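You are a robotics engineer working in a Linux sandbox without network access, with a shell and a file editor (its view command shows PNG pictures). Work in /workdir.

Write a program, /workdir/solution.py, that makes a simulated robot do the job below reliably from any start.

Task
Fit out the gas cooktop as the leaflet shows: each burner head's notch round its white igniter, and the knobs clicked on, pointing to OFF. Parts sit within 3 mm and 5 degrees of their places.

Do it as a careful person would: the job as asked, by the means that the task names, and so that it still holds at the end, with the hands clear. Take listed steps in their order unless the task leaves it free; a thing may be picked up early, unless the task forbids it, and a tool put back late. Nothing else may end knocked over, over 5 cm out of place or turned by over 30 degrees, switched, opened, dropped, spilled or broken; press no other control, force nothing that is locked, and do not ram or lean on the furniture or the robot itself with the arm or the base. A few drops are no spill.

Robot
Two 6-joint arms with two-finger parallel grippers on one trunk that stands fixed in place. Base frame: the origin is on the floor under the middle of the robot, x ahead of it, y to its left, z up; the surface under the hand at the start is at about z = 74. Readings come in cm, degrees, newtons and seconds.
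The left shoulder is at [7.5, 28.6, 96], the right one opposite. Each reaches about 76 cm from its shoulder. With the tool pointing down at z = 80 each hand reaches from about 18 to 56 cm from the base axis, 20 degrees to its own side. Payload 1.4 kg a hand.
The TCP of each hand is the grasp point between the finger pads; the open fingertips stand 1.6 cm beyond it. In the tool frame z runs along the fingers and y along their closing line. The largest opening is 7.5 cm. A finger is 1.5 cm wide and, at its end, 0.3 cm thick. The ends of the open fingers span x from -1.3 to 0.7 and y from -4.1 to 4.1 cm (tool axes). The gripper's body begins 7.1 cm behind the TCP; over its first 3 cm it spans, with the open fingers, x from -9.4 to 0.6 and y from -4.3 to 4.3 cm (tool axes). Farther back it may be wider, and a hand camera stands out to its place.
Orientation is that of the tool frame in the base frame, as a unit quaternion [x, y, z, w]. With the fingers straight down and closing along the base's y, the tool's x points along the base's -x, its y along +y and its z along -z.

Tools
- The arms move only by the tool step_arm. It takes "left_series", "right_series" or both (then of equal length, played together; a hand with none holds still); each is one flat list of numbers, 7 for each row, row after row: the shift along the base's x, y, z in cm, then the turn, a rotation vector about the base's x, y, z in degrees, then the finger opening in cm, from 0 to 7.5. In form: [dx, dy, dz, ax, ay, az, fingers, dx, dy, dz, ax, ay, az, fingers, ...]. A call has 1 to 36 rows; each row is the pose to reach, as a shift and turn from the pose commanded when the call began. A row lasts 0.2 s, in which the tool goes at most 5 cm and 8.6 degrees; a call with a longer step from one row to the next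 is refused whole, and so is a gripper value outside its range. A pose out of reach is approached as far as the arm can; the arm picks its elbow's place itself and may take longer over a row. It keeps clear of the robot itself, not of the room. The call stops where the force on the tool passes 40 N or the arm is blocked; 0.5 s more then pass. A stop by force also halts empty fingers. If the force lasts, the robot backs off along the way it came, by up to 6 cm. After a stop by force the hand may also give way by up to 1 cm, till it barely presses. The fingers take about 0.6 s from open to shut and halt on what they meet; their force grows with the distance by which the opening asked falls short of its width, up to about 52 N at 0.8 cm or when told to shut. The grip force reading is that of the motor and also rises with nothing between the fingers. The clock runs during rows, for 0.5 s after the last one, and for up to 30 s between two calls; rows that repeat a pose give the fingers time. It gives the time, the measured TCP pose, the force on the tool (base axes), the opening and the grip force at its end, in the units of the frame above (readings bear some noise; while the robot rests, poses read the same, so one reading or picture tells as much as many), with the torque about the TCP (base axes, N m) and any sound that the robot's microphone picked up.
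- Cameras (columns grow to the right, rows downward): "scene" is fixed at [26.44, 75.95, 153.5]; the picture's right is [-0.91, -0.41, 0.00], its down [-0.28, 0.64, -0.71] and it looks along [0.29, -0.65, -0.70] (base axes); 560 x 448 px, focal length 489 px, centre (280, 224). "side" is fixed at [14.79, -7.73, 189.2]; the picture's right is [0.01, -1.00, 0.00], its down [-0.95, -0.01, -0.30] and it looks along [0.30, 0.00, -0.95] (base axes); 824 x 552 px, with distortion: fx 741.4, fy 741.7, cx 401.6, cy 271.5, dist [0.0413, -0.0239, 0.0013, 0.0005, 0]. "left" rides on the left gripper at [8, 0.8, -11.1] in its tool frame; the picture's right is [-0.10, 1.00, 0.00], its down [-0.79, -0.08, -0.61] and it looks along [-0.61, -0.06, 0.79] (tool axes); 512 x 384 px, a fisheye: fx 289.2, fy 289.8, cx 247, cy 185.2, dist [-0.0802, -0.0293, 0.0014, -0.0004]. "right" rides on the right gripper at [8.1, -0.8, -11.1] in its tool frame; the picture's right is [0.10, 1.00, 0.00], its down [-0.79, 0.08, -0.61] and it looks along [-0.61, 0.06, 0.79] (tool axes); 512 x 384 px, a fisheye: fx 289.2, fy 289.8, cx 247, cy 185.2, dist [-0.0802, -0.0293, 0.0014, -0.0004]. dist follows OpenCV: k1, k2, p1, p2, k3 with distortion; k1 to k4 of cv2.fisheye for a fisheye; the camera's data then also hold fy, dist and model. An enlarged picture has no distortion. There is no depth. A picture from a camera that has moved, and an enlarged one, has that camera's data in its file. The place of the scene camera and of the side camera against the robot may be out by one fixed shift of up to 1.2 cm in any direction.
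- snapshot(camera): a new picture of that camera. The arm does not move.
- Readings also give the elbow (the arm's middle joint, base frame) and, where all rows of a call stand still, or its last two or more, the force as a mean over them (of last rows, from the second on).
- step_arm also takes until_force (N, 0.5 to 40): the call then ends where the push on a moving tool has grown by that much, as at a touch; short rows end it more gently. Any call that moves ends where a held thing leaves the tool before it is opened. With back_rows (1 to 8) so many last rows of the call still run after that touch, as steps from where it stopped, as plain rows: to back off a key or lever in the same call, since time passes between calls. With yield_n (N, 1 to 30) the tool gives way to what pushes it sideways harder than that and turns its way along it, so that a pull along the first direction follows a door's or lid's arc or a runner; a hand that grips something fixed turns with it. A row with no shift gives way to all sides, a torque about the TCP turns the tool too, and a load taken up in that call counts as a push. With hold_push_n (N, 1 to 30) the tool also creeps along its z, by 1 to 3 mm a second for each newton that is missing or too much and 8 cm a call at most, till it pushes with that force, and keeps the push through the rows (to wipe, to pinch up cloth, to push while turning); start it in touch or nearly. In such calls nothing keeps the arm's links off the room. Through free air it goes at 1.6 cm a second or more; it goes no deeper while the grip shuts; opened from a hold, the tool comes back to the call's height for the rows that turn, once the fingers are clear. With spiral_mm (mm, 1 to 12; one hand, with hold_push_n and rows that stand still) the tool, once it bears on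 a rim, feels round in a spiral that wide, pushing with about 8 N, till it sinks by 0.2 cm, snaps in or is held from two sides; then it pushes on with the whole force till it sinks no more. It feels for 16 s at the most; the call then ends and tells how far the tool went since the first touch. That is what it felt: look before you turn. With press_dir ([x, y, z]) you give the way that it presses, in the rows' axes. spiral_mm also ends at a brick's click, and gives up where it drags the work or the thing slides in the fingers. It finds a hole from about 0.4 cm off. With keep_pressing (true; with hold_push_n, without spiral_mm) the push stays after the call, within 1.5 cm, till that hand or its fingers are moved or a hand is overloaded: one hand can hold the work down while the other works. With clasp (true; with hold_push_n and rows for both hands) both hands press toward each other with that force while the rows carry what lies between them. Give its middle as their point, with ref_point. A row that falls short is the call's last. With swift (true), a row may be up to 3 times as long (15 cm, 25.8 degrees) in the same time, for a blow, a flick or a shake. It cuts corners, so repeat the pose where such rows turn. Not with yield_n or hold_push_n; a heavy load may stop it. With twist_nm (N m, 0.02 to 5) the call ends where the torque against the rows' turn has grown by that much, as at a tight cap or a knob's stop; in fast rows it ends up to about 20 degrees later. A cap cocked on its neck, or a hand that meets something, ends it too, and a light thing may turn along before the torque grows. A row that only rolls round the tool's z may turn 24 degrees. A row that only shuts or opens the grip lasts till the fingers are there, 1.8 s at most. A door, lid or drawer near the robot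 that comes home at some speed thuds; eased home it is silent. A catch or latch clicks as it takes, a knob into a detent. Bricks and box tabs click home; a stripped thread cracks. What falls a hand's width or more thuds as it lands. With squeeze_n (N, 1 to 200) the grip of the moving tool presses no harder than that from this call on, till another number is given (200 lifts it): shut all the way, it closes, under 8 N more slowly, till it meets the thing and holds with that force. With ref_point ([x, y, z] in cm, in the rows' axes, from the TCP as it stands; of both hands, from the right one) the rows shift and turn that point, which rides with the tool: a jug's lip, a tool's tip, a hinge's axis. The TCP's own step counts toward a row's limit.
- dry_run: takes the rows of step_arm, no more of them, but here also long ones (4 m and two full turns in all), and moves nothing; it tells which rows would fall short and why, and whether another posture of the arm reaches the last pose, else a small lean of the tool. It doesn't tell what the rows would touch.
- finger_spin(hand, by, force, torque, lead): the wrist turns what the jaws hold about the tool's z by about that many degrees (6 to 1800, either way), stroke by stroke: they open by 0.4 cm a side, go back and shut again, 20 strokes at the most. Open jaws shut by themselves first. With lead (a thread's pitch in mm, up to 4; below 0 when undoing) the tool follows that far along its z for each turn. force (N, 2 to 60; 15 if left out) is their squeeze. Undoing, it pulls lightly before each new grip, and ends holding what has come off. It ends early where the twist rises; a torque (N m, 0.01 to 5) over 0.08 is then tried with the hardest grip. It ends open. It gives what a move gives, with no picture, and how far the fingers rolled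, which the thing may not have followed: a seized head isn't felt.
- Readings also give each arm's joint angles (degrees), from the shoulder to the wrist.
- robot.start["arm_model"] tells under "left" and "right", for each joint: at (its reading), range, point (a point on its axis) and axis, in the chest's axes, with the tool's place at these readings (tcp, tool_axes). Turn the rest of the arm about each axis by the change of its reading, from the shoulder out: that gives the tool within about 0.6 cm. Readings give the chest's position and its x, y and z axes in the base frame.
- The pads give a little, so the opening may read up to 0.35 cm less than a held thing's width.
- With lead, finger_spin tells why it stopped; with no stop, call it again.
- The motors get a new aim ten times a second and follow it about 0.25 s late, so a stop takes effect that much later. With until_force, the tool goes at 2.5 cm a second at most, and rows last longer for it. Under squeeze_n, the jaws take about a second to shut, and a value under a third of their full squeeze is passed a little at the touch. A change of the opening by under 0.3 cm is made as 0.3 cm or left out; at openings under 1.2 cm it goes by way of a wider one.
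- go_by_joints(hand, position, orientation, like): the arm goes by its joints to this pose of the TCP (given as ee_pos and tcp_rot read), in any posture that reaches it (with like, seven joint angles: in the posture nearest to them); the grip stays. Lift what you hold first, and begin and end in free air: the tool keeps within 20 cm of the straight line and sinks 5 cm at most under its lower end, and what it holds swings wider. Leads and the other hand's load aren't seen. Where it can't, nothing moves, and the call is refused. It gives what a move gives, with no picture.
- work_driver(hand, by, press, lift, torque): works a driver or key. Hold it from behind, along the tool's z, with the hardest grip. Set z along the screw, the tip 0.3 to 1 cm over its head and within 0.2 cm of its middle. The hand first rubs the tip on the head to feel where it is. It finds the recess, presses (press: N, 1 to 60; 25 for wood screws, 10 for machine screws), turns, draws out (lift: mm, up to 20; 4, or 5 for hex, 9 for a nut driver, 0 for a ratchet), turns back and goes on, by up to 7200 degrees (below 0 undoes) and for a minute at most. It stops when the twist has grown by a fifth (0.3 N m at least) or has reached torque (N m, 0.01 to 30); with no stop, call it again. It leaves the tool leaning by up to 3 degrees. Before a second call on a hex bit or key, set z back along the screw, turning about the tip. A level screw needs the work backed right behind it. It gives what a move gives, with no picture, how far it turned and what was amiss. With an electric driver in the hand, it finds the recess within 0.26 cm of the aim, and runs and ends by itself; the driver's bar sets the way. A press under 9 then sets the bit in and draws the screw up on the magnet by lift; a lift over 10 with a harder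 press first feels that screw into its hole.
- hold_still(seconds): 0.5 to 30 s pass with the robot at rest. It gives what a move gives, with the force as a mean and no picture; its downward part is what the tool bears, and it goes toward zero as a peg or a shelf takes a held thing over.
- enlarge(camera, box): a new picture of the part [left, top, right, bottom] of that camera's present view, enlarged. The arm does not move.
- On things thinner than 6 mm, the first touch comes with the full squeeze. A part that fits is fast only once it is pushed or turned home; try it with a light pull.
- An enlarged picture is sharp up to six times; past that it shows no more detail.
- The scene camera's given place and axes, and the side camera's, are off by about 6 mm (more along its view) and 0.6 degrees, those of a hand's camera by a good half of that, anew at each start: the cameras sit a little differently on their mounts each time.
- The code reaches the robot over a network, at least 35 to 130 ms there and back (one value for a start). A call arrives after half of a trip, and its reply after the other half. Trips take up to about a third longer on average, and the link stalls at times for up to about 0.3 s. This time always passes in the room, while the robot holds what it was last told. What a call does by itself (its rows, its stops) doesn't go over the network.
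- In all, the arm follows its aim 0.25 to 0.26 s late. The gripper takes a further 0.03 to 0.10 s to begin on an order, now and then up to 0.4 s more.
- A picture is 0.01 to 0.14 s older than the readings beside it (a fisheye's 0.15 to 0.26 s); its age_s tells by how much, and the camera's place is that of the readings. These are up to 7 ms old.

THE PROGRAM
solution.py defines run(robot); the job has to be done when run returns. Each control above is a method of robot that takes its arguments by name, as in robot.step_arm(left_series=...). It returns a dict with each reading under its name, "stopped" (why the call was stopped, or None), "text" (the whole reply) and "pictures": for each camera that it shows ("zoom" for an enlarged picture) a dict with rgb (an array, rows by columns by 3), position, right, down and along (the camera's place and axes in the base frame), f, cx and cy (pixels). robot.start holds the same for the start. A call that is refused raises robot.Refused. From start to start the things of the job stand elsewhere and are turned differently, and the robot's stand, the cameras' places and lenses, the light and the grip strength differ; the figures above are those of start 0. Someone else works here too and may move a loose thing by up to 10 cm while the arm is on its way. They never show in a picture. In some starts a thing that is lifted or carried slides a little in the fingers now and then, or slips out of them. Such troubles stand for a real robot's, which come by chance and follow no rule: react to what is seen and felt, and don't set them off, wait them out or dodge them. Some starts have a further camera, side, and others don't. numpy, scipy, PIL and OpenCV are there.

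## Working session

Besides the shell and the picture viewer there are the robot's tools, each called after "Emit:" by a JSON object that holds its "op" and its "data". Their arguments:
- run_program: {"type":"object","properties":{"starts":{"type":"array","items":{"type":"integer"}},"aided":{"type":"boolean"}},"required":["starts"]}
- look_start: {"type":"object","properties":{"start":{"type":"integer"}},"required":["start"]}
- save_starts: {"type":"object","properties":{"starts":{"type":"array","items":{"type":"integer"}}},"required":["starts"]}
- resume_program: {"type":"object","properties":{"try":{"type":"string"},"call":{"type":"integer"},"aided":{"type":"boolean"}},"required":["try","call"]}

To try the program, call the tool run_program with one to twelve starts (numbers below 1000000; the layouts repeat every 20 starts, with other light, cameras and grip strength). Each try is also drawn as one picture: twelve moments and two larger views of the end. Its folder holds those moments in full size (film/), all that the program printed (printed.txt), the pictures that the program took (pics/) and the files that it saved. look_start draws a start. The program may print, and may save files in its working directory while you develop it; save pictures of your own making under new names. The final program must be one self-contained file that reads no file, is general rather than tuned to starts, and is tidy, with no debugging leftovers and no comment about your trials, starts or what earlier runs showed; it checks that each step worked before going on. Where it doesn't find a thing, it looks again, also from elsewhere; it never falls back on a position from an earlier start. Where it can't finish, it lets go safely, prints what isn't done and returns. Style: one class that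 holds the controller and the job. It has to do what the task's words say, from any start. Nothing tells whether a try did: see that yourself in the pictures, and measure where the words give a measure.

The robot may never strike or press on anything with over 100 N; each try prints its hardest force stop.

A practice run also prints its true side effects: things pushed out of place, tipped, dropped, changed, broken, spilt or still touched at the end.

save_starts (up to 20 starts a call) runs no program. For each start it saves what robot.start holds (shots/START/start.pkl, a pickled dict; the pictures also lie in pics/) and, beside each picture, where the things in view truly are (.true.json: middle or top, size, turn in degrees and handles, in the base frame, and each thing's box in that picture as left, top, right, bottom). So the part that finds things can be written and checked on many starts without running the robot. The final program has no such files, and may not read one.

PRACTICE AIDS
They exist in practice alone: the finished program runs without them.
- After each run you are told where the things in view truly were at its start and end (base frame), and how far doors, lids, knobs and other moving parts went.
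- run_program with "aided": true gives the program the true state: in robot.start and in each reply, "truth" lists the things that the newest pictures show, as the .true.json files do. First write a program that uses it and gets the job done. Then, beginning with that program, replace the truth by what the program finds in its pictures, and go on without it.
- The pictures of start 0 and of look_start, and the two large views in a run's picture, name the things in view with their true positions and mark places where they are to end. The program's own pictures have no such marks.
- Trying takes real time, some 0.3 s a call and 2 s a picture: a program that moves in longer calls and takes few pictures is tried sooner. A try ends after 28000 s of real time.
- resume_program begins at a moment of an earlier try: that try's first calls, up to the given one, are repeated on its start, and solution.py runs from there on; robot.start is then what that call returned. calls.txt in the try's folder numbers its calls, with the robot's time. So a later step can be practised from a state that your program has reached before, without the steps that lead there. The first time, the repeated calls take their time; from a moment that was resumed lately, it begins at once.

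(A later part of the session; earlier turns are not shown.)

```bash
cd /workdir && ls && cat build.sh && wc -l src/*.py && ls runs | tail -15
```

```text
__pycache__
build.sh
dev
montage.py
pics
runs
shots
solution.py
src
start0
tmp
#!/bin/bash
# build.sh            -> clean solution.py ; build.sh dev [extra.py] -> with harness
cd /workdir
cat src/*.py > solution.py
if [ "$1" = dev ]; then cat dev/tail.py >> solution.py; [ -n "$2" ] && cat "$2" >> solution.py; fi
python3 -m py_compile solution.py && wc -l solution.py
    14 src/a_head.py
    81 src/b_geom.py
   156 src/c_shape.py
   373 src/d_vision.py
   132 src/e_models.py
   270 src/f_kin.py
  1142 src/g_job.py
  2168 total
032_start809
032_start813
032_start817
033_start800
033_start808
033_start813
033_start903
033_start910
033_start911
033_start912
033_start914
033_start915
033_start916
033_start918
033_start919
```

```bash
cd /workdir && grep -n "def " src/g_job.py
```

```text
30:    def __init__(self, robot):
58:    def new_thing(kind):
70:    def lose_sight_of(part):
74:    def add_seat(self, kind, place, position, depth, below):
81:    def read_pose(self, hand):
85:    def width(self, hand):
88:    def tool(self, hand):
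94:    def as_read(frames, error):
101:    def error_near(self, hand, frame):
105:    def correct_arm(self, hand, seen, actual):
112:    def play(self, hand, frames, **options):
133:    def roam(self, hand, frames):
139:    def way_to(self, hand, goal):
142:    def go(self, hand, goal, **options):
145:    def nudge(self, hand, shift, **options):
148:    def come_down(self, hand, goal):
160:    def set_opening(self, hand, opening):
165:    def obstacles(self, leave_out=()):
171:    def route(self, hand, goal, error):
198:    def follow(self, hand, frames, error):
208:    def travel(self, hand, goal):
224:    def park(self, *hands):
230:    def take_turn(self, hand):
236:    def camera_correction(self, camera):
242:    def camera_pose(self, camera):
247:    def pixels_of(self, camera, points):
250:    def in_view(self, camera, point):
254:    def photograph(self, camera, points=None, subject=None):
275:    def screens(self, camera, subject):
290:    def mark_known(self, view, sought):
297:    def over_cooktop(self, frame):
300:    def held_pose(self):
303:    def calibrate_camera(self, hand):
316:    def register(self, camera):
342:    def take_bearings(self, camera):
355:    def fit_part(view, kind, guess, doubt, tries, trust=0.0):
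370:    def grounded(self, view, kind, frame, fallen):
383:    def examine(self, camera, thing, guess, trust=0.0):
399:    def examine_fallen(self, camera, part, guesses):
405:        def try_out(guess):
431:    def is_taken(self, thing, frame):
438:    def leads(self, plans, thing):
463:    def seek(self, camera, plans, thing):
479:    def survey(self, camera, centres, things):
487:    def lookout(self, hand, heading, tilt):
494:    def search(self, things):
509:    def overseers(self):
512:    def unconfirmed(self, parts):
527:    def check_table(self):
546:    def check_seats(self):
557:    def sight_cooktop(self, hand, doubt, view=None):
567:    def hidden_by_plate(self, camera_pose, points):
572:    def behind_plate(self, hand, part):
576:    def sight_part(self, hand, part, doubts, limit=1.0):
605:    def inspect(self, hand, part):
615:    def sight_held(self, seat_pose=None):
636:    def sight_both(self, goal):
643:    def seat_pose(self, seat):
646:    def is_filled(self, seat):
649:    def loose_parts(self):
652:    def tool_costs(self, opening, centre, tools, blocks):
666:    def grasp_costs(self, kind, frame, blocks):
670:    def pick_costs(self, part, blocks, grasps=None):
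681:    def free_spots(kind, blocks):
686:    def plan(self, part, seat, direct=True):
695:        def by_turn(frame, steps):
699:        def consider(costs, goals, final):
718:    def plan_set_down(self, part, hand, grasp):
744:    def plan_righting(self, part, blocks):
759:    def plan_clearing(self, part):
762:    def next_move(self, seat):
769:        def ease(part, leave_out=(), added=np.zeros((0, 7))):
773:        def rank(part):
777:        def gets_walled_in(part):
792:    def aim(self, hand, part, doubts, limit=1.0):
809:    def vantages(self, hand, part):
821:    def approach(self, hand, part, grasp):
834:    def pick(self, hand, part, grasp):
861:    def draw_out(self, hand, tucked_away):
877:    def has_grip(self):
881:    def check_grip(self):
885:    def release(self):
897:    def tip_height(self, hand):
900:    def raise_tips(self, hand, height):
908:    def force(self, hand):
911:    def sink(self, hand, way):
925:    def set_down(self, spot):
945:    def line_up(self, goal, height):
963:    def check_room(self, goal):
972:    def lower(self, goal):
978:    def press_home(self, goal):
993:    def insert(self, seat, goal):
1018:    def note_seated(self, part, seat):
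1027:    def put_aside(self):
1034:    def recover(self):
1048:    def give_up_held(self):
1058:    def back_off(self, hand):
1066:    def attempt(self, step, *arguments):
1075:    def insist(self, step, *arguments):
1083:    def prepare(self):
1100:    def carry(self, seat):
1119:    def fill(self, seat):
1127:    def run(self):
1141:def run(robot):
```

```bash
cd /workdir && sed -n 1,60p src/g_job.py && sed -n 640,1142p src/g_job.py
```

```text
# ---------------------------------------------------------------------------------------------
# The robot and its job
# ---------------------------------------------------------------------------------------------

# Doubts: the errors to expect along (cm) and about (degrees) a shape's axes.
ROUGH = np.array([1.0, 1.0, 1.0, 3.0, 3.0, 3.0])
FINE = np.array([0.3, 0.3, 0.3, 1.5, 1.5, 1.5])
CLOSE = np.array([0.25, 0.25, 0.25, 0.3, 0.3, 0.3])
IN_GRIP = np.array([0.25, 0.25, 0.25, 5.0, 5.0, 3.0])
FALLEN = np.array([1.2, 1.2, 1.2, 8.0, 8.0, 8.0])
ON_TABLE = np.array([0.4, 0.4, 0.1, 1.0, 1.0, 2.0])

TILES = [(x, y, TABLE) for x in (29, 52, 75) for y in range(-55, 56, 22)]
FREE_SPOTS = [(x, y, TABLE) for x in range(28, 57, 4) for y in range(-42, 43, 6)]
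TABLE_BLOCK = np.array([(0, 0, 200, 200, 0, TABLE, 0)], float)
TRAVEL_ROOM = 2.5           # kept free under a hand that moves without looking
FAR_OFF = 6.0               # an arm that stays this far from a pose has met a joint's limit
SEEN, TRUSTED = 4.0, 8.0    # evidence for how a notch or pointer is turned


class CooktopJob:
    """Drives the two arms, one at a time, and fits out the cooktop.

    Steps raise RuntimeError when they find that they did not work; `fill` then recovers and
    plans afresh from what the cameras show.
    """

    def __init__(self, robot):
        self.robot = robot
        self.reading = robot.start
        self.lenses = robot.start["pictures"]
        self.room_cameras = [name for name in ("side", "scene") if name in self.lenses]
        self.mounts = {hand: inverse(self.read_pose(hand)) @ camera_frame(self.lenses[hand])
                       for hand in SIDES}
        self.camera_fixes = {name: np.eye(4) for name in self.lenses}
        self.registered = set()
        self.arm_error = {hand: np.eye(4) for hand in SIDES}
        self.known_errors = {hand: [] for hand in SIDES}
        self.opening = {hand: WIDEST for hand in SIDES}
        self.parked = set()
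        self.held = None
        self.sounds = []

        self.cooktop, self.leaflet, self.strip = map(self.new_thing, (COOKTOP, LEAFLET, STRIP))
        self.seats = []
        for kinds, height, depth in ((HEADS, 0.07, 1.0), (RINGS, 2.07, 0.5), (CAPS, 2.77, 0.6),
                                     (dict.fromkeys(BURNERS, GRATE), 0.0, 0.36)):
            for size, (y, _) in BURNERS.items():
                below = self.seats[-2] if len(self.seats) >= 2 else None
                self.add_seat(kinds[size], f"the {size} burner", (0, y, height), depth, below)
        for size, (x, y) in zip(BURNERS, STEMS):
            self.add_seat(KNOB, f"the {size} burner's stem", (x, y, 0.1), 1.3, None)
        self.parts = [self.new_thing(seat.kind) for seat in self.seats]

    @staticmethod
    def new_thing(kind):
        """What is known of a thing.


    # ----- Planning -------------------------------------------------------------------------

    def seat_pose(self, seat):
        return self.cooktop.pose @ seat.offset

    def is_filled(self, seat):
        return any(part.seat is seat for part in self.parts)

    def loose_parts(self):
        return [part for part in self.parts if part.pose is not None and not part.seat]

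    def tool_costs(self, opening, centre, tools, blocks):
        """What speaks against tool poses at a part whose foot is at `centre`; first axis: hand."""
        room = np.array([np.minimum(*(joint_room(hand, self.as_read(
            pose(UP * rise) @ tools, self.error_near(hand, pose(centre)))) for rise in (0, 4)))
            for hand in SIDES])
        beside, above = gaps(centre, blocks)
        under = (norm(blocks[:, :2] - centre[:2]) < 2.9) & (blocks[:, 2] == 0) & (above > -2.1)
        reached = room.max(0) > 0
        free = np.zeros(tools.shape[:-2])
        free[reached] = clearance(tools[reached], opening, blocks[(beside < 22) & ~under])
        costs = 10 * np.exp((3 - np.maximum(room, 0)) / 8) + 10 * np.exp((0.3 - free) / 0.35)
        costs += 40 * (room < 3) + 10 * (free < 0.3)
        return np.where((room > 0) & (free > 0.15), costs, np.inf)

    def grasp_costs(self, kind, frame, blocks):
        """What speaks against each grasp on a part in this pose: by hand, grip, heading, tilt."""
        return self.tool_costs(opening_for(kind), frame[:3, 3], frame @ grasps_of(kind)[0], blocks)

    def pick_costs(self, part, blocks, grasps=None):
        """As grasp_costs, for a part where it lies; failed grasps count against their like."""
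        grasps, costs = grasps_of(part.kind) if grasps is None else (grasps, 0)
        tools, opening = part.pose @ grasps, opening_for(part.kind, grasps.reshape(-1, 4, 4)[0])
        costs = costs + self.tool_costs(opening, part.pose[:3, 3], tools, blocks)
        for hand, tool in part.failed_grasps:
            costs[list(SIDES).index(hand)] += 8 * np.exp(-(pose_distance(tools, tool) / 4) ** 2)
        slant = abs(tools[..., 2, 1])
        return np.where(slant < (0.2 if part.kind.is_round else 0.4), costs + 20 * slant, np.inf)

    @staticmethod
    def free_spots(kind, blocks):
        radius = norm(outline_points(kind)).max()
        return [spot for spot in np.array(FREE_SPOTS)
                if spot[0] > 24 + radius and gaps(spot, blocks[:-1])[0].min() > radius + 2.5]

    def plan(self, part, seat, direct=True):
        """The next carry of a part: into its seat, or to a spot where it can be gripped anew."""
        kind, blocks, goal = part.kind, self.obstacles([part]), self.seat_pose(seat)
        grasps, grasp_cost = grasps_of(kind)
        source = self.pick_costs(part, blocks)
        if not np.isfinite(source).any():
            return self.plan_righting(part, blocks)
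        best = SimpleNamespace(cost=np.inf)

        def by_turn(frame, steps):
            costs = self.grasp_costs(kind, frame, blocks)
            return np.array([np.roll(costs, -step, axis=-2) for step in steps])

        def consider(costs, goals, final):
            index = np.unravel_index(np.argmin(costs), costs.shape)
            if costs[index] < best.cost:
                vars(best).update(cost=costs[index], part=part, goal=goals[index[0]], final=final,
                                  hand=list(SIDES)[index[1]], grasp=grasps[index[2:]])

        steps = [yaw // 10 for yaw in kind.yaws or HEADINGS]
        target = by_turn(goal, steps) + seating_costs(kind)
        if direct:
            consider(source + target, goal @ TURNS[steps], True)
        detour = 7 + 10 * part.set_downs
        for spot in self.free_spots(kind, blocks) if best.cost > detour + 2 else ():
            table = by_turn(pose(spot), range(len(TURNS)))
            rest = np.minimum((table + target.min(0) + grasp_cost).min((1, 2, 3, 4), keepdims=True),
                              60 + norm(spot - [36, 0, TABLE]))
            way = norm(spot - part.pose[:3, 3]) + norm(spot - goal[:3, 3])
            consider(source + table + rest + detour + 0.03 * way, pose(spot) @ TURNS, False)
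        return best if np.isfinite(best.cost) else self.plan_righting(part, blocks)

    def plan_set_down(self, part, hand, grasp):
        """Where a part, gripped like this, is best put on the table, as nearly upright as may be.

        A part that has to be left on its side needs room to roll. A head that is let go just short
        of that rocks over onto its top.
        """
        kind, blocks = part.kind, self.obstacles([part])
        rotations = [np.eye(3)] + [(tool_pose((0, 0, 0), 0, tilt) @ inverse(grasp))[:3, :3]
                                   for tilt in np.arange(-47.5, 60, 5) if kind.is_round]
        frames = np.array([TURNS @ resting(kind.shape, (0, 0, 0), each) for each in rotations])
        leans = np.degrees(np.arccos(frames[..., 2, 2].clip(-1, 1)))
        best = SimpleNamespace(cost=np.inf)
        for spot in self.free_spots(kind, blocks):
            goals = pose(spot) @ frames
            costs = self.tool_costs(opening_for(kind, grasp), spot, goals @ grasp, blocks)
            costs = costs[list(SIDES).index(hand)] + 0.5 * leans
            costs += 20 * (abs(leans - 83) < 7) * bool(kind.shape.notch)
            room = min(gaps(spot, blocks[:-1])[0].min(), 50 - abs(spot[1]))
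            costs += 2 * (leans > 50) * max(0, 13 - room)
            costs += 0.1 * (norm(spot - part.pose[:3, 3]) + abs(spot[0] - 36))
            index = np.unravel_index(np.argmin(costs), costs.shape)
            if costs[index] < best.cost:
                best = SimpleNamespace(cost=costs[index], part=part, goal=goals[index],
                                       final=False, hand=hand, grasp=grasp)
        return best

    def plan_righting(self, part, blocks):
        """A carry that turns a fallen part toward upright, or takes it where that can be done."""
        best = SimpleNamespace(cost=np.inf)
        for by_faces in (False, True) if part.kind.is_round and lean_of(part.pose) > 8 else ():
            grasps = level_grasps(part.kind, part.pose, by_faces)
            if len(grasps) == 0:
                continue
            for hand, costs in zip(SIDES, self.pick_costs(part, blocks, grasps)):
                index = np.argmin(costs + 30 * np.arccos(-grasps[:, 2, 2].clip(-1, 1)))
                if costs[index] < best.cost:
                    move = self.plan_set_down(part, hand, grasps[index])
                    move.cost += costs[index]
                    best = min(best, move, key=lambda move: move.cost)
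        return best

    def plan_clearing(self, part):
        return self.plan(part, next(seat for seat in self.seats if seat.kind is part.kind), False)

    def next_move(self, seat):
        """The carry that best serves to fill a seat."""
        parts = [part for part in self.loose_parts() if part.kind is seat.kind]
        others = [part for part in self.loose_parts() if part.kind is not seat.kind]
        twins = [other for other in self.seats
                 if other.kind is seat.kind and other is not seat and not self.is_filled(other)]

        def ease(part, leave_out=(), added=np.zeros((0, 7))):
            blocks = np.vstack([added, self.obstacles([part, *leave_out])])
            return self.pick_costs(part, blocks).min()

        def rank(part):
            ways = [norm((part.pose - self.seat_pose(each))[:3, 3]) for each in (seat, *twins)]
            return ways[0] - sum(ways[1:]) - 50 * self.over_cooktop(part.pose)

        def gets_walled_in(part):
            filling = blocks_of(SimpleNamespace(kind=seat.kind, pose=self.seat_pose(seat)))
            return (gaps(part.pose[:3, 3], filling)[0].min() < 6
                    or ease(part, added=filling) > ease(part) + 10)

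        moves = itertools.chain(
            (self.plan_clearing(other) for other in others
             if not other.set_downs and gets_walled_in(other)),
            (self.plan(part, seat) for part in sorted(parts, key=rank)),
            (self.plan_clearing(other) for part in parts for other in others
             if ease(part, [other]) < ease(part)))
        return next((move for move in moves if np.isfinite(move.cost)), None)

    # ----- Handling -------------------------------------------------------------------------

    def aim(self, hand, part, doubts, limit=1.0):
        """Measure the hand against the part that it is to take, or else against the cooktop."""
        before, was_fallen = part.pose, part.fallen
        if self.behind_plate(hand, part):
            if not any(self.sight_cooktop(hand, doubt) for doubt in doubts) and doubts[0] is ROUGH:
                raise RuntimeError(f"nothing near the {part.kind.name} can be seen")
            return
        if len(part.postures) > 1:
            self.inspect(hand, part)
        part.fallen = part.fallen and (lean_of(part.pose) > 1 or self.over_cooktop(part.pose))
        if not self.sight_part(hand, part, doubts, limit):
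            part.fallen = was_fallen
            self.lose_sight_of(part)
            raise RuntimeError(f"the {part.kind.name} is not where it was")
        if norm(turn_of(inverse(before)[:3, :3] @ part.pose[:3, :3])) > 15:
            raise RuntimeError(f"the {part.kind.name} is turned otherwise than it seemed")

    def vantages(self, hand, part):
        """Poses, drawn back or leaning less, that show a part below the hand camera's view."""
        tool = self.tool(hand)
        below, _, ahead = apply(inverse(tool), middle_of(part.kind.shape, part.pose))
        if below < 4.5 or self.behind_plate(hand, part):
            return []
        back = tool[:3, 0] * [1, 1, 0]
        nod = np.degrees(np.arctan2(below, ahead) - np.arcsin(3 / np.hypot(below, ahead)))
        frames = (shifted(tool, (below - 3) * back / (back @ back)),
                  tool @ pose(rotation=turn([0, nod, 0])))
        return [frame for frame in frames if joint_room(hand, frame) > 3]

    def approach(self, hand, part, grasp):
        """Bring the open fingers over a part, and take a first look at it."""
        self.take_turn(hand)
        self.set_opening(hand, opening_for(part.kind, grasp))
        part.failed_grasps.append((hand, part.pose @ grasp))
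        self.travel(hand, part.pose @ grasp)
        vantages = self.vantages(hand, part)
        if vantages:
            self.travel(hand, vantages[0])
        self.aim(hand, part, (ROUGH, 1.8 * ROUGH), 2 + len(part.failed_grasps))
        if vantages:
            self.travel(hand, part.pose @ grasp)

    def pick(self, hand, part, grasp):
        """Bring the fingers down round a part by sight, and grip it."""
        for _ in range(3):
            top = height_span(part.kind.shape, part.pose)[1]
            over = UP * (top + 0.7 - tips_of(part.pose @ grasp))
            self.come_down(hand, shifted(part.pose @ grasp, over))
            self.aim(hand, part, (FINE, ROUGH))
            if pose_distance(self.tool(hand), shifted(part.pose @ grasp, over)) < 0.35:
                break
        self.go(hand, part.pose @ grasp, until_force=15)
        self.aim(hand, part, (FINE, ROUGH))
        for _ in range(2):
            miss = (part.pose @ grasp - self.tool(hand))[:3, 3]
            if abs(miss[2]) > 0.12 or norm(miss) > 0.25:
                self.nudge(hand, miss)
        if pose_distance(self.tool(hand), part.pose @ grasp) > 0.7:
            raise RuntimeError(f"the fingers do not get round the {part.kind.name}")
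        tucked_away = self.behind_plate(hand, part)
        if tucked_away:
            self.sink(hand, min(0.4, self.tip_height(hand) - part.pose[2, 3] - 0.35))
        part.hand, part.grasp = hand, inverse(part.pose) @ self.tool(hand)
        self.held, part.postures, part.mirages = part, [], []
        self.set_opening(hand, 0.0)
        self.check_grip()
        self.draw_out(hand, tucked_away)
        self.sight_held()

    def draw_out(self, hand, tucked_away):
        """Slide the held part clear of the plate's overhanging edge, and lift it past that."""
        frame = inverse(self.cooktop.pose) @ self.held_pose()
        outline = apply(frame, outline_points(self.held.kind))
        x, y, half_x, half_y = COOKTOP.blocks[0, :4]
        offsets = outline[:, :2] - [x, y]
        outside = abs(offsets) - [half_x, half_y]
        point = np.argmin(outside.max(1))
        axis, way = np.argmax(outside[point]), max(0, 0.8 - outside[point].max())
        if (way or tucked_away) and not self.over_cooktop(self.held_pose()):
            away = self.cooktop.pose[:3, axis] * np.sign(offsets[point, axis])
            start = shifted(self.tool(hand), way * away)
            for rise, nod in ((0.3, 1), (0.4, 1), (1.8, 3), (3.0, 5), (4.5, 6)):
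                goal = shifted(start, rise * UP) @ pose(rotation=turn([0, -nod * tucked_away, 0]))
                self.go(hand, goal, until_force=12)

    def has_grip(self):
        width = width_in(self.held.kind, self.held.grasp)
        return max(width - 0.7, 0.2) < self.width(self.held.hand) < width + 0.3

    def check_grip(self):
        if not self.has_grip():
            raise RuntimeError(f"the {self.held.kind.name} is not in the fingers")

    def release(self):
        """Let go of the held part where it is, and draw the fingers up off it.

        Fingers that are checked as they open, as in a ring's bore, come back halfway to be free.
        """
        part, hand, gripped = self.held, self.held.hand, self.width(self.held.hand)
        part.pose, self.held = self.held_pose(), None
        self.set_opening(hand, opening_for(part.kind, part.grasp))
        if gripped + 0.6 < self.width(hand) < self.opening[hand] - 0.5:
            self.set_opening(hand, (gripped + self.width(hand)) / 2)
        self.raise_tips(hand, height_span(part.kind.shape, part.pose)[1] + 1.5)

    def tip_height(self, hand):
        return tips_of(self.tool(hand))

    def raise_tips(self, hand, height):
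        for _ in range(4):
            if self.tip_height(hand) > height - 0.6:
                return
            goal = shifted(self.tool(hand), UP * (height - self.tip_height(hand)))
            self.roam(hand, self.way_to(hand, goal))
        raise RuntimeError(f"the {hand} hand does not rise")

    def force(self, hand):
        return np.array(self.reading[hand + "_contact_force"])

    def sink(self, hand, way):
        """Lower the hand in steps. Tells whether it went all the way; if not, it eases off."""
        top, rest, asked, sunk = self.read_pose(hand)[2, 3], self.force(hand), 0.0, 0.0
        while sunk < way - 0.06:
            step, before = np.clip(way - sunk + 0.08, 0.25, 0.5), sunk
            self.nudge(hand, -step * UP)
            asked, sunk = asked + step, top - self.read_pose(hand)[2, 3]
            push = norm(self.force(hand) - rest)
            stalls = sunk - before < step / 2 and (push > 9 or asked - sunk > 0.6)
            if stalls or push > 15 or norm(self.force(hand)) > 25:
                self.nudge(hand, UP * max(0.1, asked - sunk - 0.1))
                return False
        return True

    def set_down(self, spot):
        """Stand the held part on the table, whose height is found by touch."""
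        part, hand = self.held, self.held.hand
        self.check_room(spot)
        self.travel(hand, spot @ part.grasp)
        self.sight_held()
        self.check_room(spot)
        self.come_down(hand, shifted(spot @ part.grasp, UP * 1.6))
        if self.sink(hand, 8):
            raise RuntimeError("the table does not take the part's weight")
        self.sight_held()
        landed = self.held_pose()
        foot = height_span(part.kind.shape, landed)[0]
        self.correct_arm(hand, landed, shifted(landed, UP * (TABLE - foot)))
        self.release()
        part.pose = level_pose((*part.pose[:2, 3], TABLE), yaw_of(part.pose))
        part.set_downs += 1
        part.failed_grasps.clear()
        part.lost = part.fallen = lean_of(spot) > 8 or not self.sight_part(hand, part, [FINE])

    def line_up(self, goal, height):
        """Bring the held part to a height straight over its goal, by sight; higher if it sags."""
        part = self.held
        for attempt in range(6):
            target = matched(part.kind, goal, self.held_pose())
            self.check_room(target)
            sag = self.held_pose()[2, 3] - height_span(part.kind.shape, self.held_pose())[0]
            over = UP * (height + max(sag, 0.3 * (attempt == 0)))
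            self.come_down(part.hand, shifted(target @ part.grasp, over))
            if not self.sight_both(goal):
                raise RuntimeError("the cooktop is not seen past the held part")
            rise = self.held_pose()[2, 3] - goal[2, 3]
            miss = misfit(part.kind, self.held_pose(), shifted(target, UP * rise))
            if miss < (0.09 if part.kind.is_round else 0.16) + 0.03 * attempt:
                return
        if miss > 0.45:
            raise RuntimeError(f"the {part.kind.name} cannot be lined up")

    def check_room(self, goal):
        """A part that has shifted in the fingers may leave arm or gripper no room at its goal."""
        part, tool = self.held, goal @ self.held.grasp
        blocks = self.obstacles([part])
        aside = (norm(blocks[:, :2] - goal[:2, 3]) > 2.9) | (blocks[:, 2] > 0)
        room = joint_room(part.hand, self.as_read(tool, self.error_near(part.hand, tool)))
        if room < -8 or clearance(tool, width_in(part.kind, part.grasp), blocks[aside]) <= 0:
            raise RuntimeError(f"the {part.kind.name} has shifted too far in the fingers")

    def lower(self, goal):
        """Lower the held part onto its goal as far as it follows; give how high it stays."""
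        self.sink(self.held.hand, self.held_pose()[2, 3] - goal[2, 3])
        self.sight_both(goal)
        return self.held_pose()[2, 3] - goal[2, 3]

    def press_home(self, goal):
        """Push the held knob down, a little harder each time, till it clicks; then ease off."""
        hand = self.held.hand
        top, way = self.read_pose(hand)[2, 3], 0.0
        while "snap" not in str(self.sounds) and way < 5:
            step = 0.35 if norm(self.force(hand)) < 18 else 0.15
            way += step
            if not self.attempt(self.nudge, hand, -step * UP):
                break
        else:
            self.nudge(hand, UP * max(0, way - (top - self.read_pose(hand)[2, 3]) / 2))
        if "snap" not in str(self.sounds):
            if not self.sight_both(goal) or self.held_pose()[2, 3] - goal[2, 3] > 0.08:
                raise RuntimeError("the knob does not click on")

    def insert(self, seat, goal):
        """Put the held part into its seat by sight, let go, and look how it sits."""
        part, hand = self.held, self.held.hand
        self.check_room(goal)
        self.travel(hand, goal @ part.grasp)
        self.sight_held()
        if part.trust < SEEN:
            raise RuntimeError(f"it is not seen how the {part.kind.name} is turned")
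        if not (self.sight_cooktop(hand, ROUGH) or self.sight_cooktop(hand, 1.8 * ROUGH)):
            raise RuntimeError("the cooktop is not seen past the held part")
        for _ in range(3):
            self.line_up(goal, seat.depth + 0.35)
            self.sounds.clear()
            if self.lower(goal) < (0.8 if part.kind is KNOB else 0.2):
                break
            self.raise_tips(hand, self.tip_height(hand) + seat.depth + 1)
        else:
            part.trust = 0.0
            raise RuntimeError(f"the {part.kind.name} does not go in")
        if part.kind is KNOB:
            self.press_home(goal)
        self.release()
        part.lost = part.fallen = not self.sight_part(hand, part, (FINE, ROUGH))
        self.note_seated(part, seat)

    def note_seated(self, part, seat):
        """Count a part as seated if it was last seen within the job's tolerances of its place."""
        for yaw in seat.kind.yaws or [0]:
            goal = matched(seat.kind, self.seat_pose(seat) @ level_pose((0, 0, 0), yaw), part.pose)
            if (part.kind is seat.kind and not part.lost
                    and misfit(part.kind, part.pose, goal) < 0.28
                    and abs(yaw_of(inverse(goal) @ part.pose)) < 4):
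                part.seat, part.fallen = seat, False

    def put_aside(self):
        part = self.held
        part.pose = self.held_pose()
        move = self.plan_set_down(part, part.hand, part.grasp)
        if np.isfinite(move.cost):
            self.set_down(move.goal)

    def recover(self):
        """After a step went wrong: put down what is held, and draw the hands clear of the work.

        Fingers that have just lost their part need a moment to shut before their width tells so.
        """
        self.reading = self.robot.hold_still(seconds=1.0)
        if self.held and self.has_grip():
            self.attempt(self.put_aside)
        if self.held:
            self.attempt(self.give_up_held)
        for hand in SIDES:
            if hand not in self.parked:
                self.attempt(self.back_off, hand)

    def give_up_held(self):
        """Let go of a part that has slipped or cannot be carried on, as low down as may be."""
        part = self.held
        part.lost = part.fallen = True
        if self.width(part.hand) > 0.2:
            self.attempt(self.sink, part.hand, 20)
            self.release()
        else:
            part.pose, self.held = self.held_pose(), None

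    def back_off(self, hand):
        """Rise over whatever lies near, even a part that has fallen on top of it."""
        beside, above = gaps(self.tool(hand)[:3, 3], self.obstacles())
        near = self.tool(hand)[2, 3] - above[beside < 5].min()
        self.raise_tips(hand, min(near, TABLE + 12) + 3)

    # ----- The job --------------------------------------------------------------------------

    def attempt(self, step, *arguments):
        """Run a step and tell whether it went through."""
        try:
            step(*arguments)
        except (RuntimeError, ValueError, cv2.error, self.robot.Refused) as trouble:
            print("Trouble:", trouble)
            return False
        return True

    def insist(self, step, *arguments):
        """Run a step, and again after recovering if it fails. Tells whether it went through."""
        for _ in range(3):
            if self.attempt(step, *arguments):
                return True
            self.recover()
        return False

    def prepare(self):
        """Calibrate the cameras and find the cooktop, the parts and what stands in the way."""
        for hand in SIDES:
            self.calibrate_camera(hand)
            self.park(hand)
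        for camera in self.room_cameras:
            self.take_bearings(camera)
        for hand in SIDES:
            for heading, tilt in ((-35, 45), (-25, 30), (-45, 55)):
                self.lookout(hand, heading, tilt)
                if self.take_bearings(hand):
                    break
        for thing in (self.cooktop, self.leaflet):
            if thing.pose is None:
                raise RuntimeError(f"the {thing.kind.name} was not found")
        self.search([thing for thing in (self.strip, *self.parts) if thing.pose is None])

    def carry(self, seat):
        """Make the carry that best serves to fill a seat."""
        self.check_table()
        move = self.next_move(seat)
        if move is None:
            seat.dead_ends += 1
            for part in self.loose_parts():
                if part.kind is seat.kind:
                    self.lose_sight_of(part)
            raise RuntimeError(f"no {seat.kind.name} is within reach for {seat.place}")
        self.approach(move.hand, move.part, move.grasp)
        self.note_seated(move.part, seat)
        if not move.part.seat:
            self.pick(move.hand, move.part, move.grasp)
            if move.final:
                self.insert(seat, move.goal)
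            else:
                self.set_down(move.goal)

    def fill(self, seat):
        seat.dead_ends = 0
        for _ in range(12):
            if self.is_filled(seat) or seat.dead_ends == 3:
                return
            if not self.attempt(self.carry, seat):
                self.recover()

    def run(self):
        for _ in range(2 if self.insist(self.prepare) else 0):
            for seat in self.seats:
                if seat.below is None or self.is_filled(seat.below):
                    self.fill(seat)
            self.insist(self.check_seats)
            if all(part.seat for part in self.parts):
                return
        self.insist(self.park, *SIDES)
        for seat in self.seats:
            if not self.is_filled(seat):
                print(f"Not done: {seat.place} has no {seat.kind.name}.")


def run(robot):
    CooktopJob(robot).run()
```

```bash
cd /workdir && cat dev/tail.py | head -150; cat dev/ev.sh dev/nt.sh
```

```text
# ================= DEV HARNESS =================
import pickle as _pk, time as _tm, traceback as _tb, functools as _ft
np.set_printoptions(precision=2,suppress=True,linewidth=200)
_D=SimpleNamespace(depth=0,n=0,job=None,truth=[],fits=[],t0=_tm.time(),f=None)
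def _say(*a):
    if _D.f is None: _D.f=open('notes.txt','a')
    print(f'[{_D.n}]'+' '*_D.depth,*a,file=_D.f,flush=True)
def _P(F):
    if F is None: return 'None'
    if F[2,2]<-0.2: return f"T({F[0,3]:.2f},{F[1,3]:.2f},{F[2,3]:.2f} h{np.degrees(np.arctan2(-F[0,1],F[1,1])):.1f} t{180-lean_of(F):.1f})"
    return f"({F[0,3]:.2f},{F[1,3]:.2f},{F[2,3]:.2f} y{yaw_of(F):.1f} l{lean_of(F):.1f})"
def _A(a):
    if isinstance(a,np.ndarray) and a.shape==(4,4): return _P(a)
    if a is ROUGH: return 'ROUGH'
    if a is FINE: return 'FINE'
    if isinstance(a,SimpleNamespace):
        if hasattr(a,'cost'): return f'move {a.cost:.1f}'+(f' {a.hand} {_P(a.part.pose@a.grasp)} -> {_P(a.goal@a.grasp)} final={a.final}' if np.isfinite(a.cost) else '')
        if hasattr(a,'kind'): return a.kind.name
        if hasattr(a,'name'): return a.name
        return 'ns'
    if isinstance(a,(float,np.floating)): return f'{a:.2f}'
    if isinstance(a,list): return f'[{len(a)}]'
    return str(a)
class _Rob:
    def __init__(s,r): s._r=r; s.start=r.start; s.Refused=r.Refused
    def __getattr__(s,name):
        fn=getattr(s._r,name)
        def call(**kw):
            r=fn(**kw); _D.n+=1
            if r.get('truth'): _D.truth=r['truth']
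            if name=='enlarge' and _D.n<4: _say('enlarge keys',list(r))
            if name not in('enlarge','snapshot'):
                h='left' if 'left_series' in kw or kw.get('hand')=='left' else 'right'
                rows=np.reshape(kw.get(h+'_series',[0]*7),(-1,7))
                extra=[l for l in r['text'].split('\n') if l.strip() and not l.startswith(('left_','right_','chest','clock','truth')) and 'joints allow' not in l]
                p0=np.array(_D.job.reading[h+'_ee_pos']); 
                if h+'_ee_pos' in r: _say(f" ~{h[0]} n{len(rows)} d{rows[-1,:3]} r{norm(rows[-1,3:6]):.1f} got{np.array(r[h+'_ee_pos'])-p0} F{np.array(r[h+'_contact_force'])} w{r[h+'_gripper_width']}/{r[h+'_finger_force']}",{k:v for k,v in kw.items() if 'series' not in k} or '',r['stopped'] or '',' | '.join(extra)[:300])
            return r
        return call
def _wrap(name,enter=True):
    fn=getattr(CooktopJob,name)
    def w(self,*a,**k):
        if enter: _say(name,*map(_A,a)); _D.depth+=1
        try: r=fn(self,*a,**k)
        except Exception as e:
            if not getattr(e,'told',0): _say('!! TROUBLE in',name,e,'' if type(e) is RuntimeError else _tb.format_exc()); e.told=1
            raise
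        finally:
            if enter: _D.depth-=1
        if name=='correct_arm':
            e=self.arm_error[a[0]]; _say(' err',e[:3,3],turn_of(e[:3,:3]))
        elif name=='sight_held':
            G=inverse(self.held.grasp); _say(' held',_P(self.held_pose()),'in tool',G[:3,3],G[:3,2],_T(self.held))
        elif name=='examine_fallen': _say('examine_fallen',a[0],_A(a[1]),_P(a[2][0]),len(a[2]),'->',[(_P(q.pose),float(round(q.likeness,2))) for q in r],r and _T(a[1],r[0].pose))
        elif name=='inspect': _say('inspect ->',_P(a[1].pose),_T(a[1]))
        elif name=='seek': r and _say('FOUND',a[0],_A(a[2]),_P(a[2].pose),_T(a[2]))
        elif name=='examine': _say('examine',a[0],_A(a[1]),_P(a[2]),'->',r and (_P(r.pose),round(r.score,2),_T(a[1],r.pose)))
        elif name in('insert','set_down'): _say(' =>',[(p.kind.name,_P(p.pose),bool(p.seat),_T(p)) for p in self.parts if p is _D.last])
        elif name=='unconfirmed':
            if r: _say('unconfirmed',[(p.kind.name,_P(p.pose),p.lost) for p in r])
        elif r is not None and name not in('photograph',): _say(' ->' if enter else name,_A(r))
        if name=='approach': _D.last=a[1]
        return r
    setattr(CooktopJob,name,w)
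def _T(part,F=None):
    F=part.pose if F is None else F
    if part is _D.job.held: F=_D.job.held_pose()
    if F is None: return ''
    c=apply(F,part.kind.shape.middle); T=[t for t in _D.truth if t['name']==part.kind.name]
    if not T: return ''
    t=min(T,key=lambda t:norm(c-t['centre']))
    return f"truth{np.array(t['centre'])-c} y{wrap(t['yaw']+90):.0f} l{t['tilt']}"
for _n in 'calibrate_camera register take_bearings survey search check_table check_seats approach pick set_down insert line_up lower sink release press_home recover fill travel give_up_held'.split():
    if hasattr(CooktopJob,_n): _wrap(_n)
for _n in 'correct_arm sight_held examine examine_fallen inspect seek next_move unconfirmed carry'.split(): _wrap(_n,False)
_NAMES={id(k.shape):k.name for k in ROUND_KINDS+[GRATE,STRIP,LEAFLET,COOKTOP,COOKTOP_OUTLINE]}
_photo=CooktopJob.photograph
def _ph(self,*a,**k):
    v=_photo(self,*a,**k); v.n=_D.n; return v
CooktopJob.photograph=_ph
def _rec(views,shape,guess,doubt,tries,f):
    nm=_NAMES.get(id(shape),'fingers')
    scr=lambda v:[(_NAMES.get(id(s)) or s,F) for s,F in v.screens]
    _D.fits.append(dict(n=_D.n,name=nm,views=[dict(n=v.n,frame=v.frame,f=v.f,centre=v.centre,screens=scr(v)) for v in views],guess=guess,doubt=np.array(doubt),tries=tries,fit=f,truth=_D.truth,shape=shape if nm=='fingers' else None))
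    return nm
_find=find
def find(view,shape,guess,doubt,tries=40):
    t=_tm.time(); f=_find(view,shape,guess,doubt,tries); nm=_rec([view],shape,guess,doubt,tries,f)
    d=inverse(guess)@f.pose
    _say(f' find {nm} s{f.score:.2f} c{f.count:.0f} d{d[:3,3]} r{turn_of(d[:3,:3]).round(1)} {_tm.time()-t:.1f}s')
    return f
_by=best_yaw
def best_yaw(view,shape,frame):
    F,e=_by(view,shape,frame); _say(f' yaw {yaw_of(inverse(frame)@F):.0f} ev{e:.1f}'); return F,e
def _drops(job):
    rnd=np.random.default_rng(_D.start); done=set(); trav=job.travel
    def travel(hand,goal):
        part=job.held
        if part is None or id(part) in done: return trav(hand,goal)
        done.add(id(part))
        if rnd.random()>(0.25 if part.kind is GRATE or part.kind.reversible else 0.65): return trav(hand,goal)
        T=job.tool(hand); frames,_=job.route(hand,goal,job.arm_error[hand])
        if rnd.random()<0.3 or part.kind is GRATE:
            k=rnd.integers(1,len(frames)); job.go(hand,frames[0]); job.play(hand,[job.as_read(F,job.arm_error[hand]) for F in frames[1:k+1]]); how='route'
        else:
            best=None
            for _ in range(400):
                p=np.array([np.clip(T[0,3]+rnd.uniform(-12,4),30,56),np.clip(T[1,3]+rnd.uniform(-6,6),-42,42),84.5])
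                F=tool_pose(p,rnd.uniform(-180,180),rnd.uniform(-75,75)); lean=lean_of(F@inverse(part.grasp))
                if joint_room(hand,F)>8 and clearance(F,7.5,job.obstacles([part]))>1.5 and not job.over_cooktop(F):
                    c=abs(lean-115)+rnd.uniform(0,25)
                    if best is None or c<best[0]: best=c,F,lean
            if best is None: return trav(hand,goal)
            trav(hand,best[1]); how=f'tumble {best[2]:.0f}'
        _say('DROP',part.kind.name,how,_P(job.held_pose()))
        job.set_opening(hand,7.5); job.play(hand,[job.read_pose(hand)]*3); job.nudge(hand,UP*2); job.set_opening(hand,0.0)
        raise RuntimeError('forced drop')
    job.travel=travel
def _drops2(job):
    rnd=np.random.default_rng(_D.start); done=set(); trav=job.travel; play=job.play; st={'k':None}
    def travel(hand,goal):
        part=job.held
        if part is not None and id(part) not in done:
            done.add(id(part)); st['k']=int(rnd.choice([3,4,5,6,6,7,7,8,9,10,12,15]))
        try: return trav(hand,goal)
        finally: st['k']=None
    def play2(hand,frames,**o):
        k=st['k']
        if k is None: return play(hand,frames,**o)
        if len(frames)<k: st['k']=max(1,k-len(frames)); return play(hand,frames,**o)
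        st['k']=None; O=job.read_pose(hand); job.parked.discard(hand)
        rows=[[*(F[:3,3]-O[:3,3]),*turn_of(F[:3,:3]@O[:3,:3].T),0.0 if i<k-1 else 7.5] for i,F in enumerate(frames[:k+1])]
        job.reading=job.robot.step_arm(**{hand+'_series':np.ravel(rows).tolist()})
        _say('DROP',job.held.kind.name,'row',k,_P(job.held_pose()))
        job.opening[hand]=7.5; job.nudge(hand,UP*2); job.set_opening(hand,0.0)
        raise RuntimeError('fd')
    job.travel=travel; job.play=play2
    att=job.attempt
    def attempt(step,*a):
        try: step(*a)
        except (RuntimeError,ValueError,cv2.error,job.robot.Refused) as t:
            if str(t)!='fd': print('T:',str(t).replace('; the commanded pose is now the measured one','').replace('arm was stopped: stopped in ',''))
            return False
        return True
    job.attempt=attempt
def run(robot):
    import os; _say(os.getcwd())
    _D.start=int(os.getcwd().split('start')[-1].split('_')[0]); rob=_Rob(robot)
#!/bin/bash
# ev.sh run from to [width]: main events
/workdir/dev/nt.sh $1 $2 $3 400 | grep 'DROP\|FOUND\|inspect\|TROUBLE\|next_move\| => ' | sed "s/np.float64//g; s/\.\([0-9]\)[0-9]\([, ]\)/.\1\2/g; s/TROUBLE in //; s/the //g; s/next_move move/mv/; s/final=//; s/'//g" | cut -c1-${4:-150}
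#!/bin/bash
# nt.sh run from to : compact notes
awk -v a=$2 -v b=$3 '{n=substr($1,2)+0; if(n>=a&&n<=b)print}' /workdir/runs/$1/notes.txt | sed 's/ *\(left\|right\) joints allow.*//; s/large /L/g; s/small /s/g; s/burner //g; s/flame //g; s/control //g; s/  */ /g; s/\[ /[/g' | grep -v ' yaw 0 ev[0-9][0-9]' | cut -c1-${4:-170}
```

```bash
cd /workdir && cat src/e_models.py && sed -n 1,270p src/f_kin.py | grep -n -A32 "def grasps_of"
```

```text
# ---------------------------------------------------------------------------------------------
# The cooktop, its parts and its surroundings
#
# The cooktop's frame lies on its plate, between the burners, with x to the back and y to the
# left. A part's frame lies at the middle of its foot and is parallel to the cooktop's when the
# part is in place. Obstacles are upright blocks: rows of x, y, half length, half width, corner
# radius and top.
# ---------------------------------------------------------------------------------------------

TABLE = 74.0
PLATE = 3.6
BURNERS = {"large": (10.0, 0.0), "small": (-10.0, 0.6)}    # y, and by how much its radii are less
STEMS = [(-12.35, 4.5), (-12.35, -4.5)]
FEET = list(itertools.product((7.4, -7.4), repeat=2))


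def make_kind(name, shape, width, height, grips, blocks=None, yaws=None, reversible=False):
    """A kind of part.

    grips: (x, y, fingertip height, cost) of the places where the fingers take it.
    yaws: the turns in which it fits its seat; any turn will do if left out.
    reversible: it is the same upside down.
    """
    return SimpleNamespace(name=name, shape=shape, width=width, height=height, grips=grips,
                           yaws=yaws, reversible=reversible, is_round=blocks is None,
                           blocks=np.array(blocks or [(0, 0, 0, 0, width / 2, height)], float))


def head_kind(size):
    less = BURNERS[size][1]
    rim, boss, root, half = 2.8 - less, 2.0 - less, 2.2 - less, 0.45
    mouth = np.sqrt(rim ** 2 - half ** 2)
    notch = [(-mouth, half), (-root, half), (-root, -half), (-mouth, -half)]
    lines = [((*a, z), (*b, z)) for a, b in zip(notch, notch[1:]) for z in (1, 2)]
    lines += [((*corner, 1), (*corner, 2)) for corner in notch]
    profile = [(0, 0), (0.77, 0), (0.91, 0.14), (0.91, 1), (rim - 0.04, 1), (rim, 1.04),
               (rim, 1.95), (rim - 0.05, 2), (boss, 2), (boss, 2.35), (boss - 0.15, 2.5), (0, 2.5)]
    shape = make_shape([(0, 0, profile)], lines=lines, notch=(root, half))
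    return make_kind(size + " burner head", shape, 2 * rim, 2.5, [(0, 0, 0.7, 0)], yaws=[0])


def ring_kind(size):
    rim, bore = np.array([2.7, 2.065]) - BURNERS[size][1]
    profile = [(bore, 0.1), (bore + 0.1, 0), (rim, 0), (rim, 1.25), (rim - 0.05, 1.3),
               (bore + 0.1, 1.3), (bore, 1.2), (bore, 0.1)]
    return make_kind(size + " flame ring", make_shape([(0, 0, profile)]), 2 * rim, 1.3,
                     [(0, 0, 0.3, 0)], reversible=True)


def cap_kind(size):
    rim, plug = np.array([2.85, 2.01]) - BURNERS[size][1]
    profile = [(0, 0), (plug - 0.15, 0), (plug, 0.15), (plug, 0.6), (rim - 0.05, 0.6), (rim, 0.65),
               (rim, 1.2), (rim - 0.2, 1.4), (0, 1.4)]
    return make_kind(size + " burner cap", make_shape([(0, 0, profile)]), 2 * rim, 1.4,
                     [(0, 0, 0.4, 0)])


def knob_kind():
    profile = [(0, 1.3), (0.37, 1.3), (0.37, 0.13), (0.5, 0), (1.8, 0), (1.8, 1.25), (1.67, 1.39),
               (1.7, 1.45), (1.7, 2.2), (1.5, 2.4), (0, 2.4)]
    pointer = [(x, 0.145 * side, 2.436)
               for x, side in ((0.09, 1), (1.52, 1), (1.52, -1), (0.09, -1))]
    shape = make_shape([(0, 0, profile)], lines=polygon_edges(pointer))
    grips = [(0, 0, 0.35, 0), (0, 0, 1.45, 2), (0.15, 0, 1.65, 6), (0.4, 0, 1.85, 12),
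             (0.5, 0, 2, 25)]
    return make_kind("control knob", shape, 3.6, 2.4, grips, yaws=[0])


def grate_kind():
    quarter = [((7.03, -7.77, 1.0), (7.77, 7.77, 1.81)),
               ((7.03, -0.314, 1.81), (7.77, 0.314, 5.69)),
               ((1.84, -0.314, 4.81), (7.77, 0.314, 5.69))]
    boxes = [np.array(box) @ np.round(turn(UP * yaw))
             for box in quarter for yaw in range(0, 360, 90)]
    feet = [(x, y, [(0, 0), (0.3, 0), (0.39, 0.1), (0.39, 1.0)]) for x, y in FEET]
    shape = make_shape(feet, [box_corners(*box) for box in boxes],
                       [edge for box in boxes for edge in box_edges(*box)])
    grips = [(-2.4, 0, 4.55, 0), (-4.6, 0, 4.55, 1.5), (-6.9, 0, 4.3, 4),
             (-4.2, 7.4, 0.65, 9), (-4.2, -7.4, 0.65, 9)]
    blocks = [(0, 0, 7.8, 7.8, 0, 1.8), (0, 0, 7.8, 0.3, 0, 5.8), (0, 0, 0.3, 7.8, 0, 5.8)]
    return make_kind("burner grate", shape, 0.63, 5.8, grips, blocks, [0, 90, 180, 270])


def cooktop_kind(with_plate):
    """The cooktop; its plate's rounded border helps to find it but would blur a close fit."""
    lathes, lines, blocks = [], [], [(-3, 0, 12.05, 19.95, 0, 0), (-3, 0, 11.5, 19.4, 0, 0.2)]
    cup = [(0.95, 0), (0.95, 0.36), (0.735, 0.36), (0.55, 0.18), (0.55, 0)]
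    for y, less in BURNERS.values():
        lathes += [(0, y, [(4 - less, 0.02), (1.99 - less, 0.02), (1.99 - less, 1.05),
                           (1.95 - less, 1.09), (1.17, 1.09), (0.97, 0.89), (0.97, 0.02)]),
                   (less - 2.6, y, [(0.247, 0.02), (0.247, 1.89), (0.14, 2), (0, 2)])]
        lathes += [(x, y + aside, cup) for x, aside in FEET]
        blocks += [(0, y, 0, 0, 2 - less, 1.1), (less - 2.6, y, 0, 0, 0.25, 2)]
    for x, y in STEMS:
        lathes.append((x, y, [(0.36, 0), (0.36, 1.38), (0, 1.38)]))
        lines.append(((x + 0.24, y - 0.26, 1.38), (x + 0.24, y + 0.26, 1.38)))
        lines += polygon_edges([(-10.22, y + 0.43, 0), (-9.47, y, 0), (-10.22, y - 0.43, 0)])
        blocks.append((x, y, 0, 0, 0.4, 1.4))
    if with_plate:
        lines += polygon_edges([(-15.05, 19.95, 0), (9.05, 19.95, 0), (9.05, -19.95, 0),
                                (-15.05, -19.95, 0)])
    return make_kind("cooktop", make_shape(lathes, lines=lines), 40, 2, [], blocks)


def strip_kind():
    box = (-1.8, -7, 0), (1.8, 7, 1.1)
    lines = box_edges(*box)
    for y in (4.2, -4.2):
        lines += polygon_edges(list(0.98 * RING + [0, y, 1.1]))
    return make_kind("wooden strip", make_shape(solids=[box_corners(*box)], lines=lines), 14, 1.1,
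                     [], [(0, 0, 1.8, 7, 0, 1.1)], [0, 180])


def leaflet_kind():
    """The leaflet with the borders of its panels; it leans back from its frame's y axis."""
    slope = turn([0, 30, 0])
    lines = polygon_edges([(0, 21.2, 0), (0, 21.2, 30), (0, -21.2, 30), (0, -21.2, 0)])
    lines += [((0, y, 0.8), (0, y, 27)) for y in np.linspace(-20.25, 20.25, 5)]
    lines += [((0, -20.25, z), (0, 20.25, z)) for z in (0.8, 13.9, 27)]
    steps = [(up * slope[0, 2] + 6, 0, 6, 21.2, 0, (up + 3) * slope[2, 2])
             for up in range(0, 30, 3)]
    return make_kind("leaflet", make_shape(lines=np.array(lines) @ slope.T), 42.4, 26, [], steps)


COOKTOP, COOKTOP_OUTLINE = cooktop_kind(False), cooktop_kind(True)
COOKTOP_BODY = make_shape(solids=[box_corners((-15, -19.9, -0.5), (9, 19.9, -0.15))])
STRIP, LEAFLET, KNOB, GRATE = strip_kind(), leaflet_kind(), knob_kind(), grate_kind()
HEADS, RINGS, CAPS = ({size: make(size) for size in BURNERS}
                      for make in (head_kind, ring_kind, cap_kind))
ROUND_KINDS = [*HEADS.values(), *RINGS.values(), *CAPS.values(), KNOB]
174:def grasps_of(kind):
175-    """Tool poses in the part's frame by grip, heading and tilt, and what speaks against each."""
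176-    frames = np.zeros((len(kind.grips), len(HEADINGS), len(TILTS), 4, 4))
177-    costs = np.zeros(frames.shape[:3])
178-    for i, (x, y, height, cost) in enumerate(kind.grips):
179-        for j, tilt in enumerate(TILTS):
180-            tool = tool_pose((0, 0, 0), 0, tilt)
181-            pad = apply(tool, pad_of(tilt))
182-            frames[i, :, j] = TURNS @ shifted(tool, [x - pad[0], y, height - tips_of(tool)])
183-            costs[i, :, j] = cost + ((tilt - 15) / 25) ** 2 + 8 * (tilt < 0)
184-    if not kind.is_round:
185-        costs[:, HEADINGS % 90 != 0] = costs[:, :, TILTS < 20] = np.inf
186-    return frames, costs
187-
188-
189-def seating_costs(kind):
190-    """What speaks against a grasp, by heading and tilt, where the part goes into its seat.
191-
192-    A knob is pressed on from above with the burners in view; a head's igniter is not to be touched.
193-    """
194-    heading, tilt = np.meshgrid(abs(wrap(HEADINGS)), TILTS, indexing="ij")
195-    barred = (tilt < 0) | (bool(kind.shape.notch) & (abs(heading - 90) < 25))
196-    pressing = 0.8 * np.maximum(tilt - 30, 0) + 0.25 * np.maximum(heading - 80, 0)
197-    return np.where(barred, np.inf, pressing * (kind is KNOB))
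198-
199-
200-def level_grasps(kind, frame, by_faces):
201-    """Grasps with level jaws, by the widest rim or the faces, on a round part lying any way up."""
202-    _, _, radius, z = kind.shape.circles.T
203-    rim = z[radius > radius.max() - 0.01].mean()
204-    waist = apply(frame, UP * (kind.height / 2 if by_faces else rim))
205-    floor = height_span(kind.shape, frame)[0] + 0.25
206-    tools = []
```

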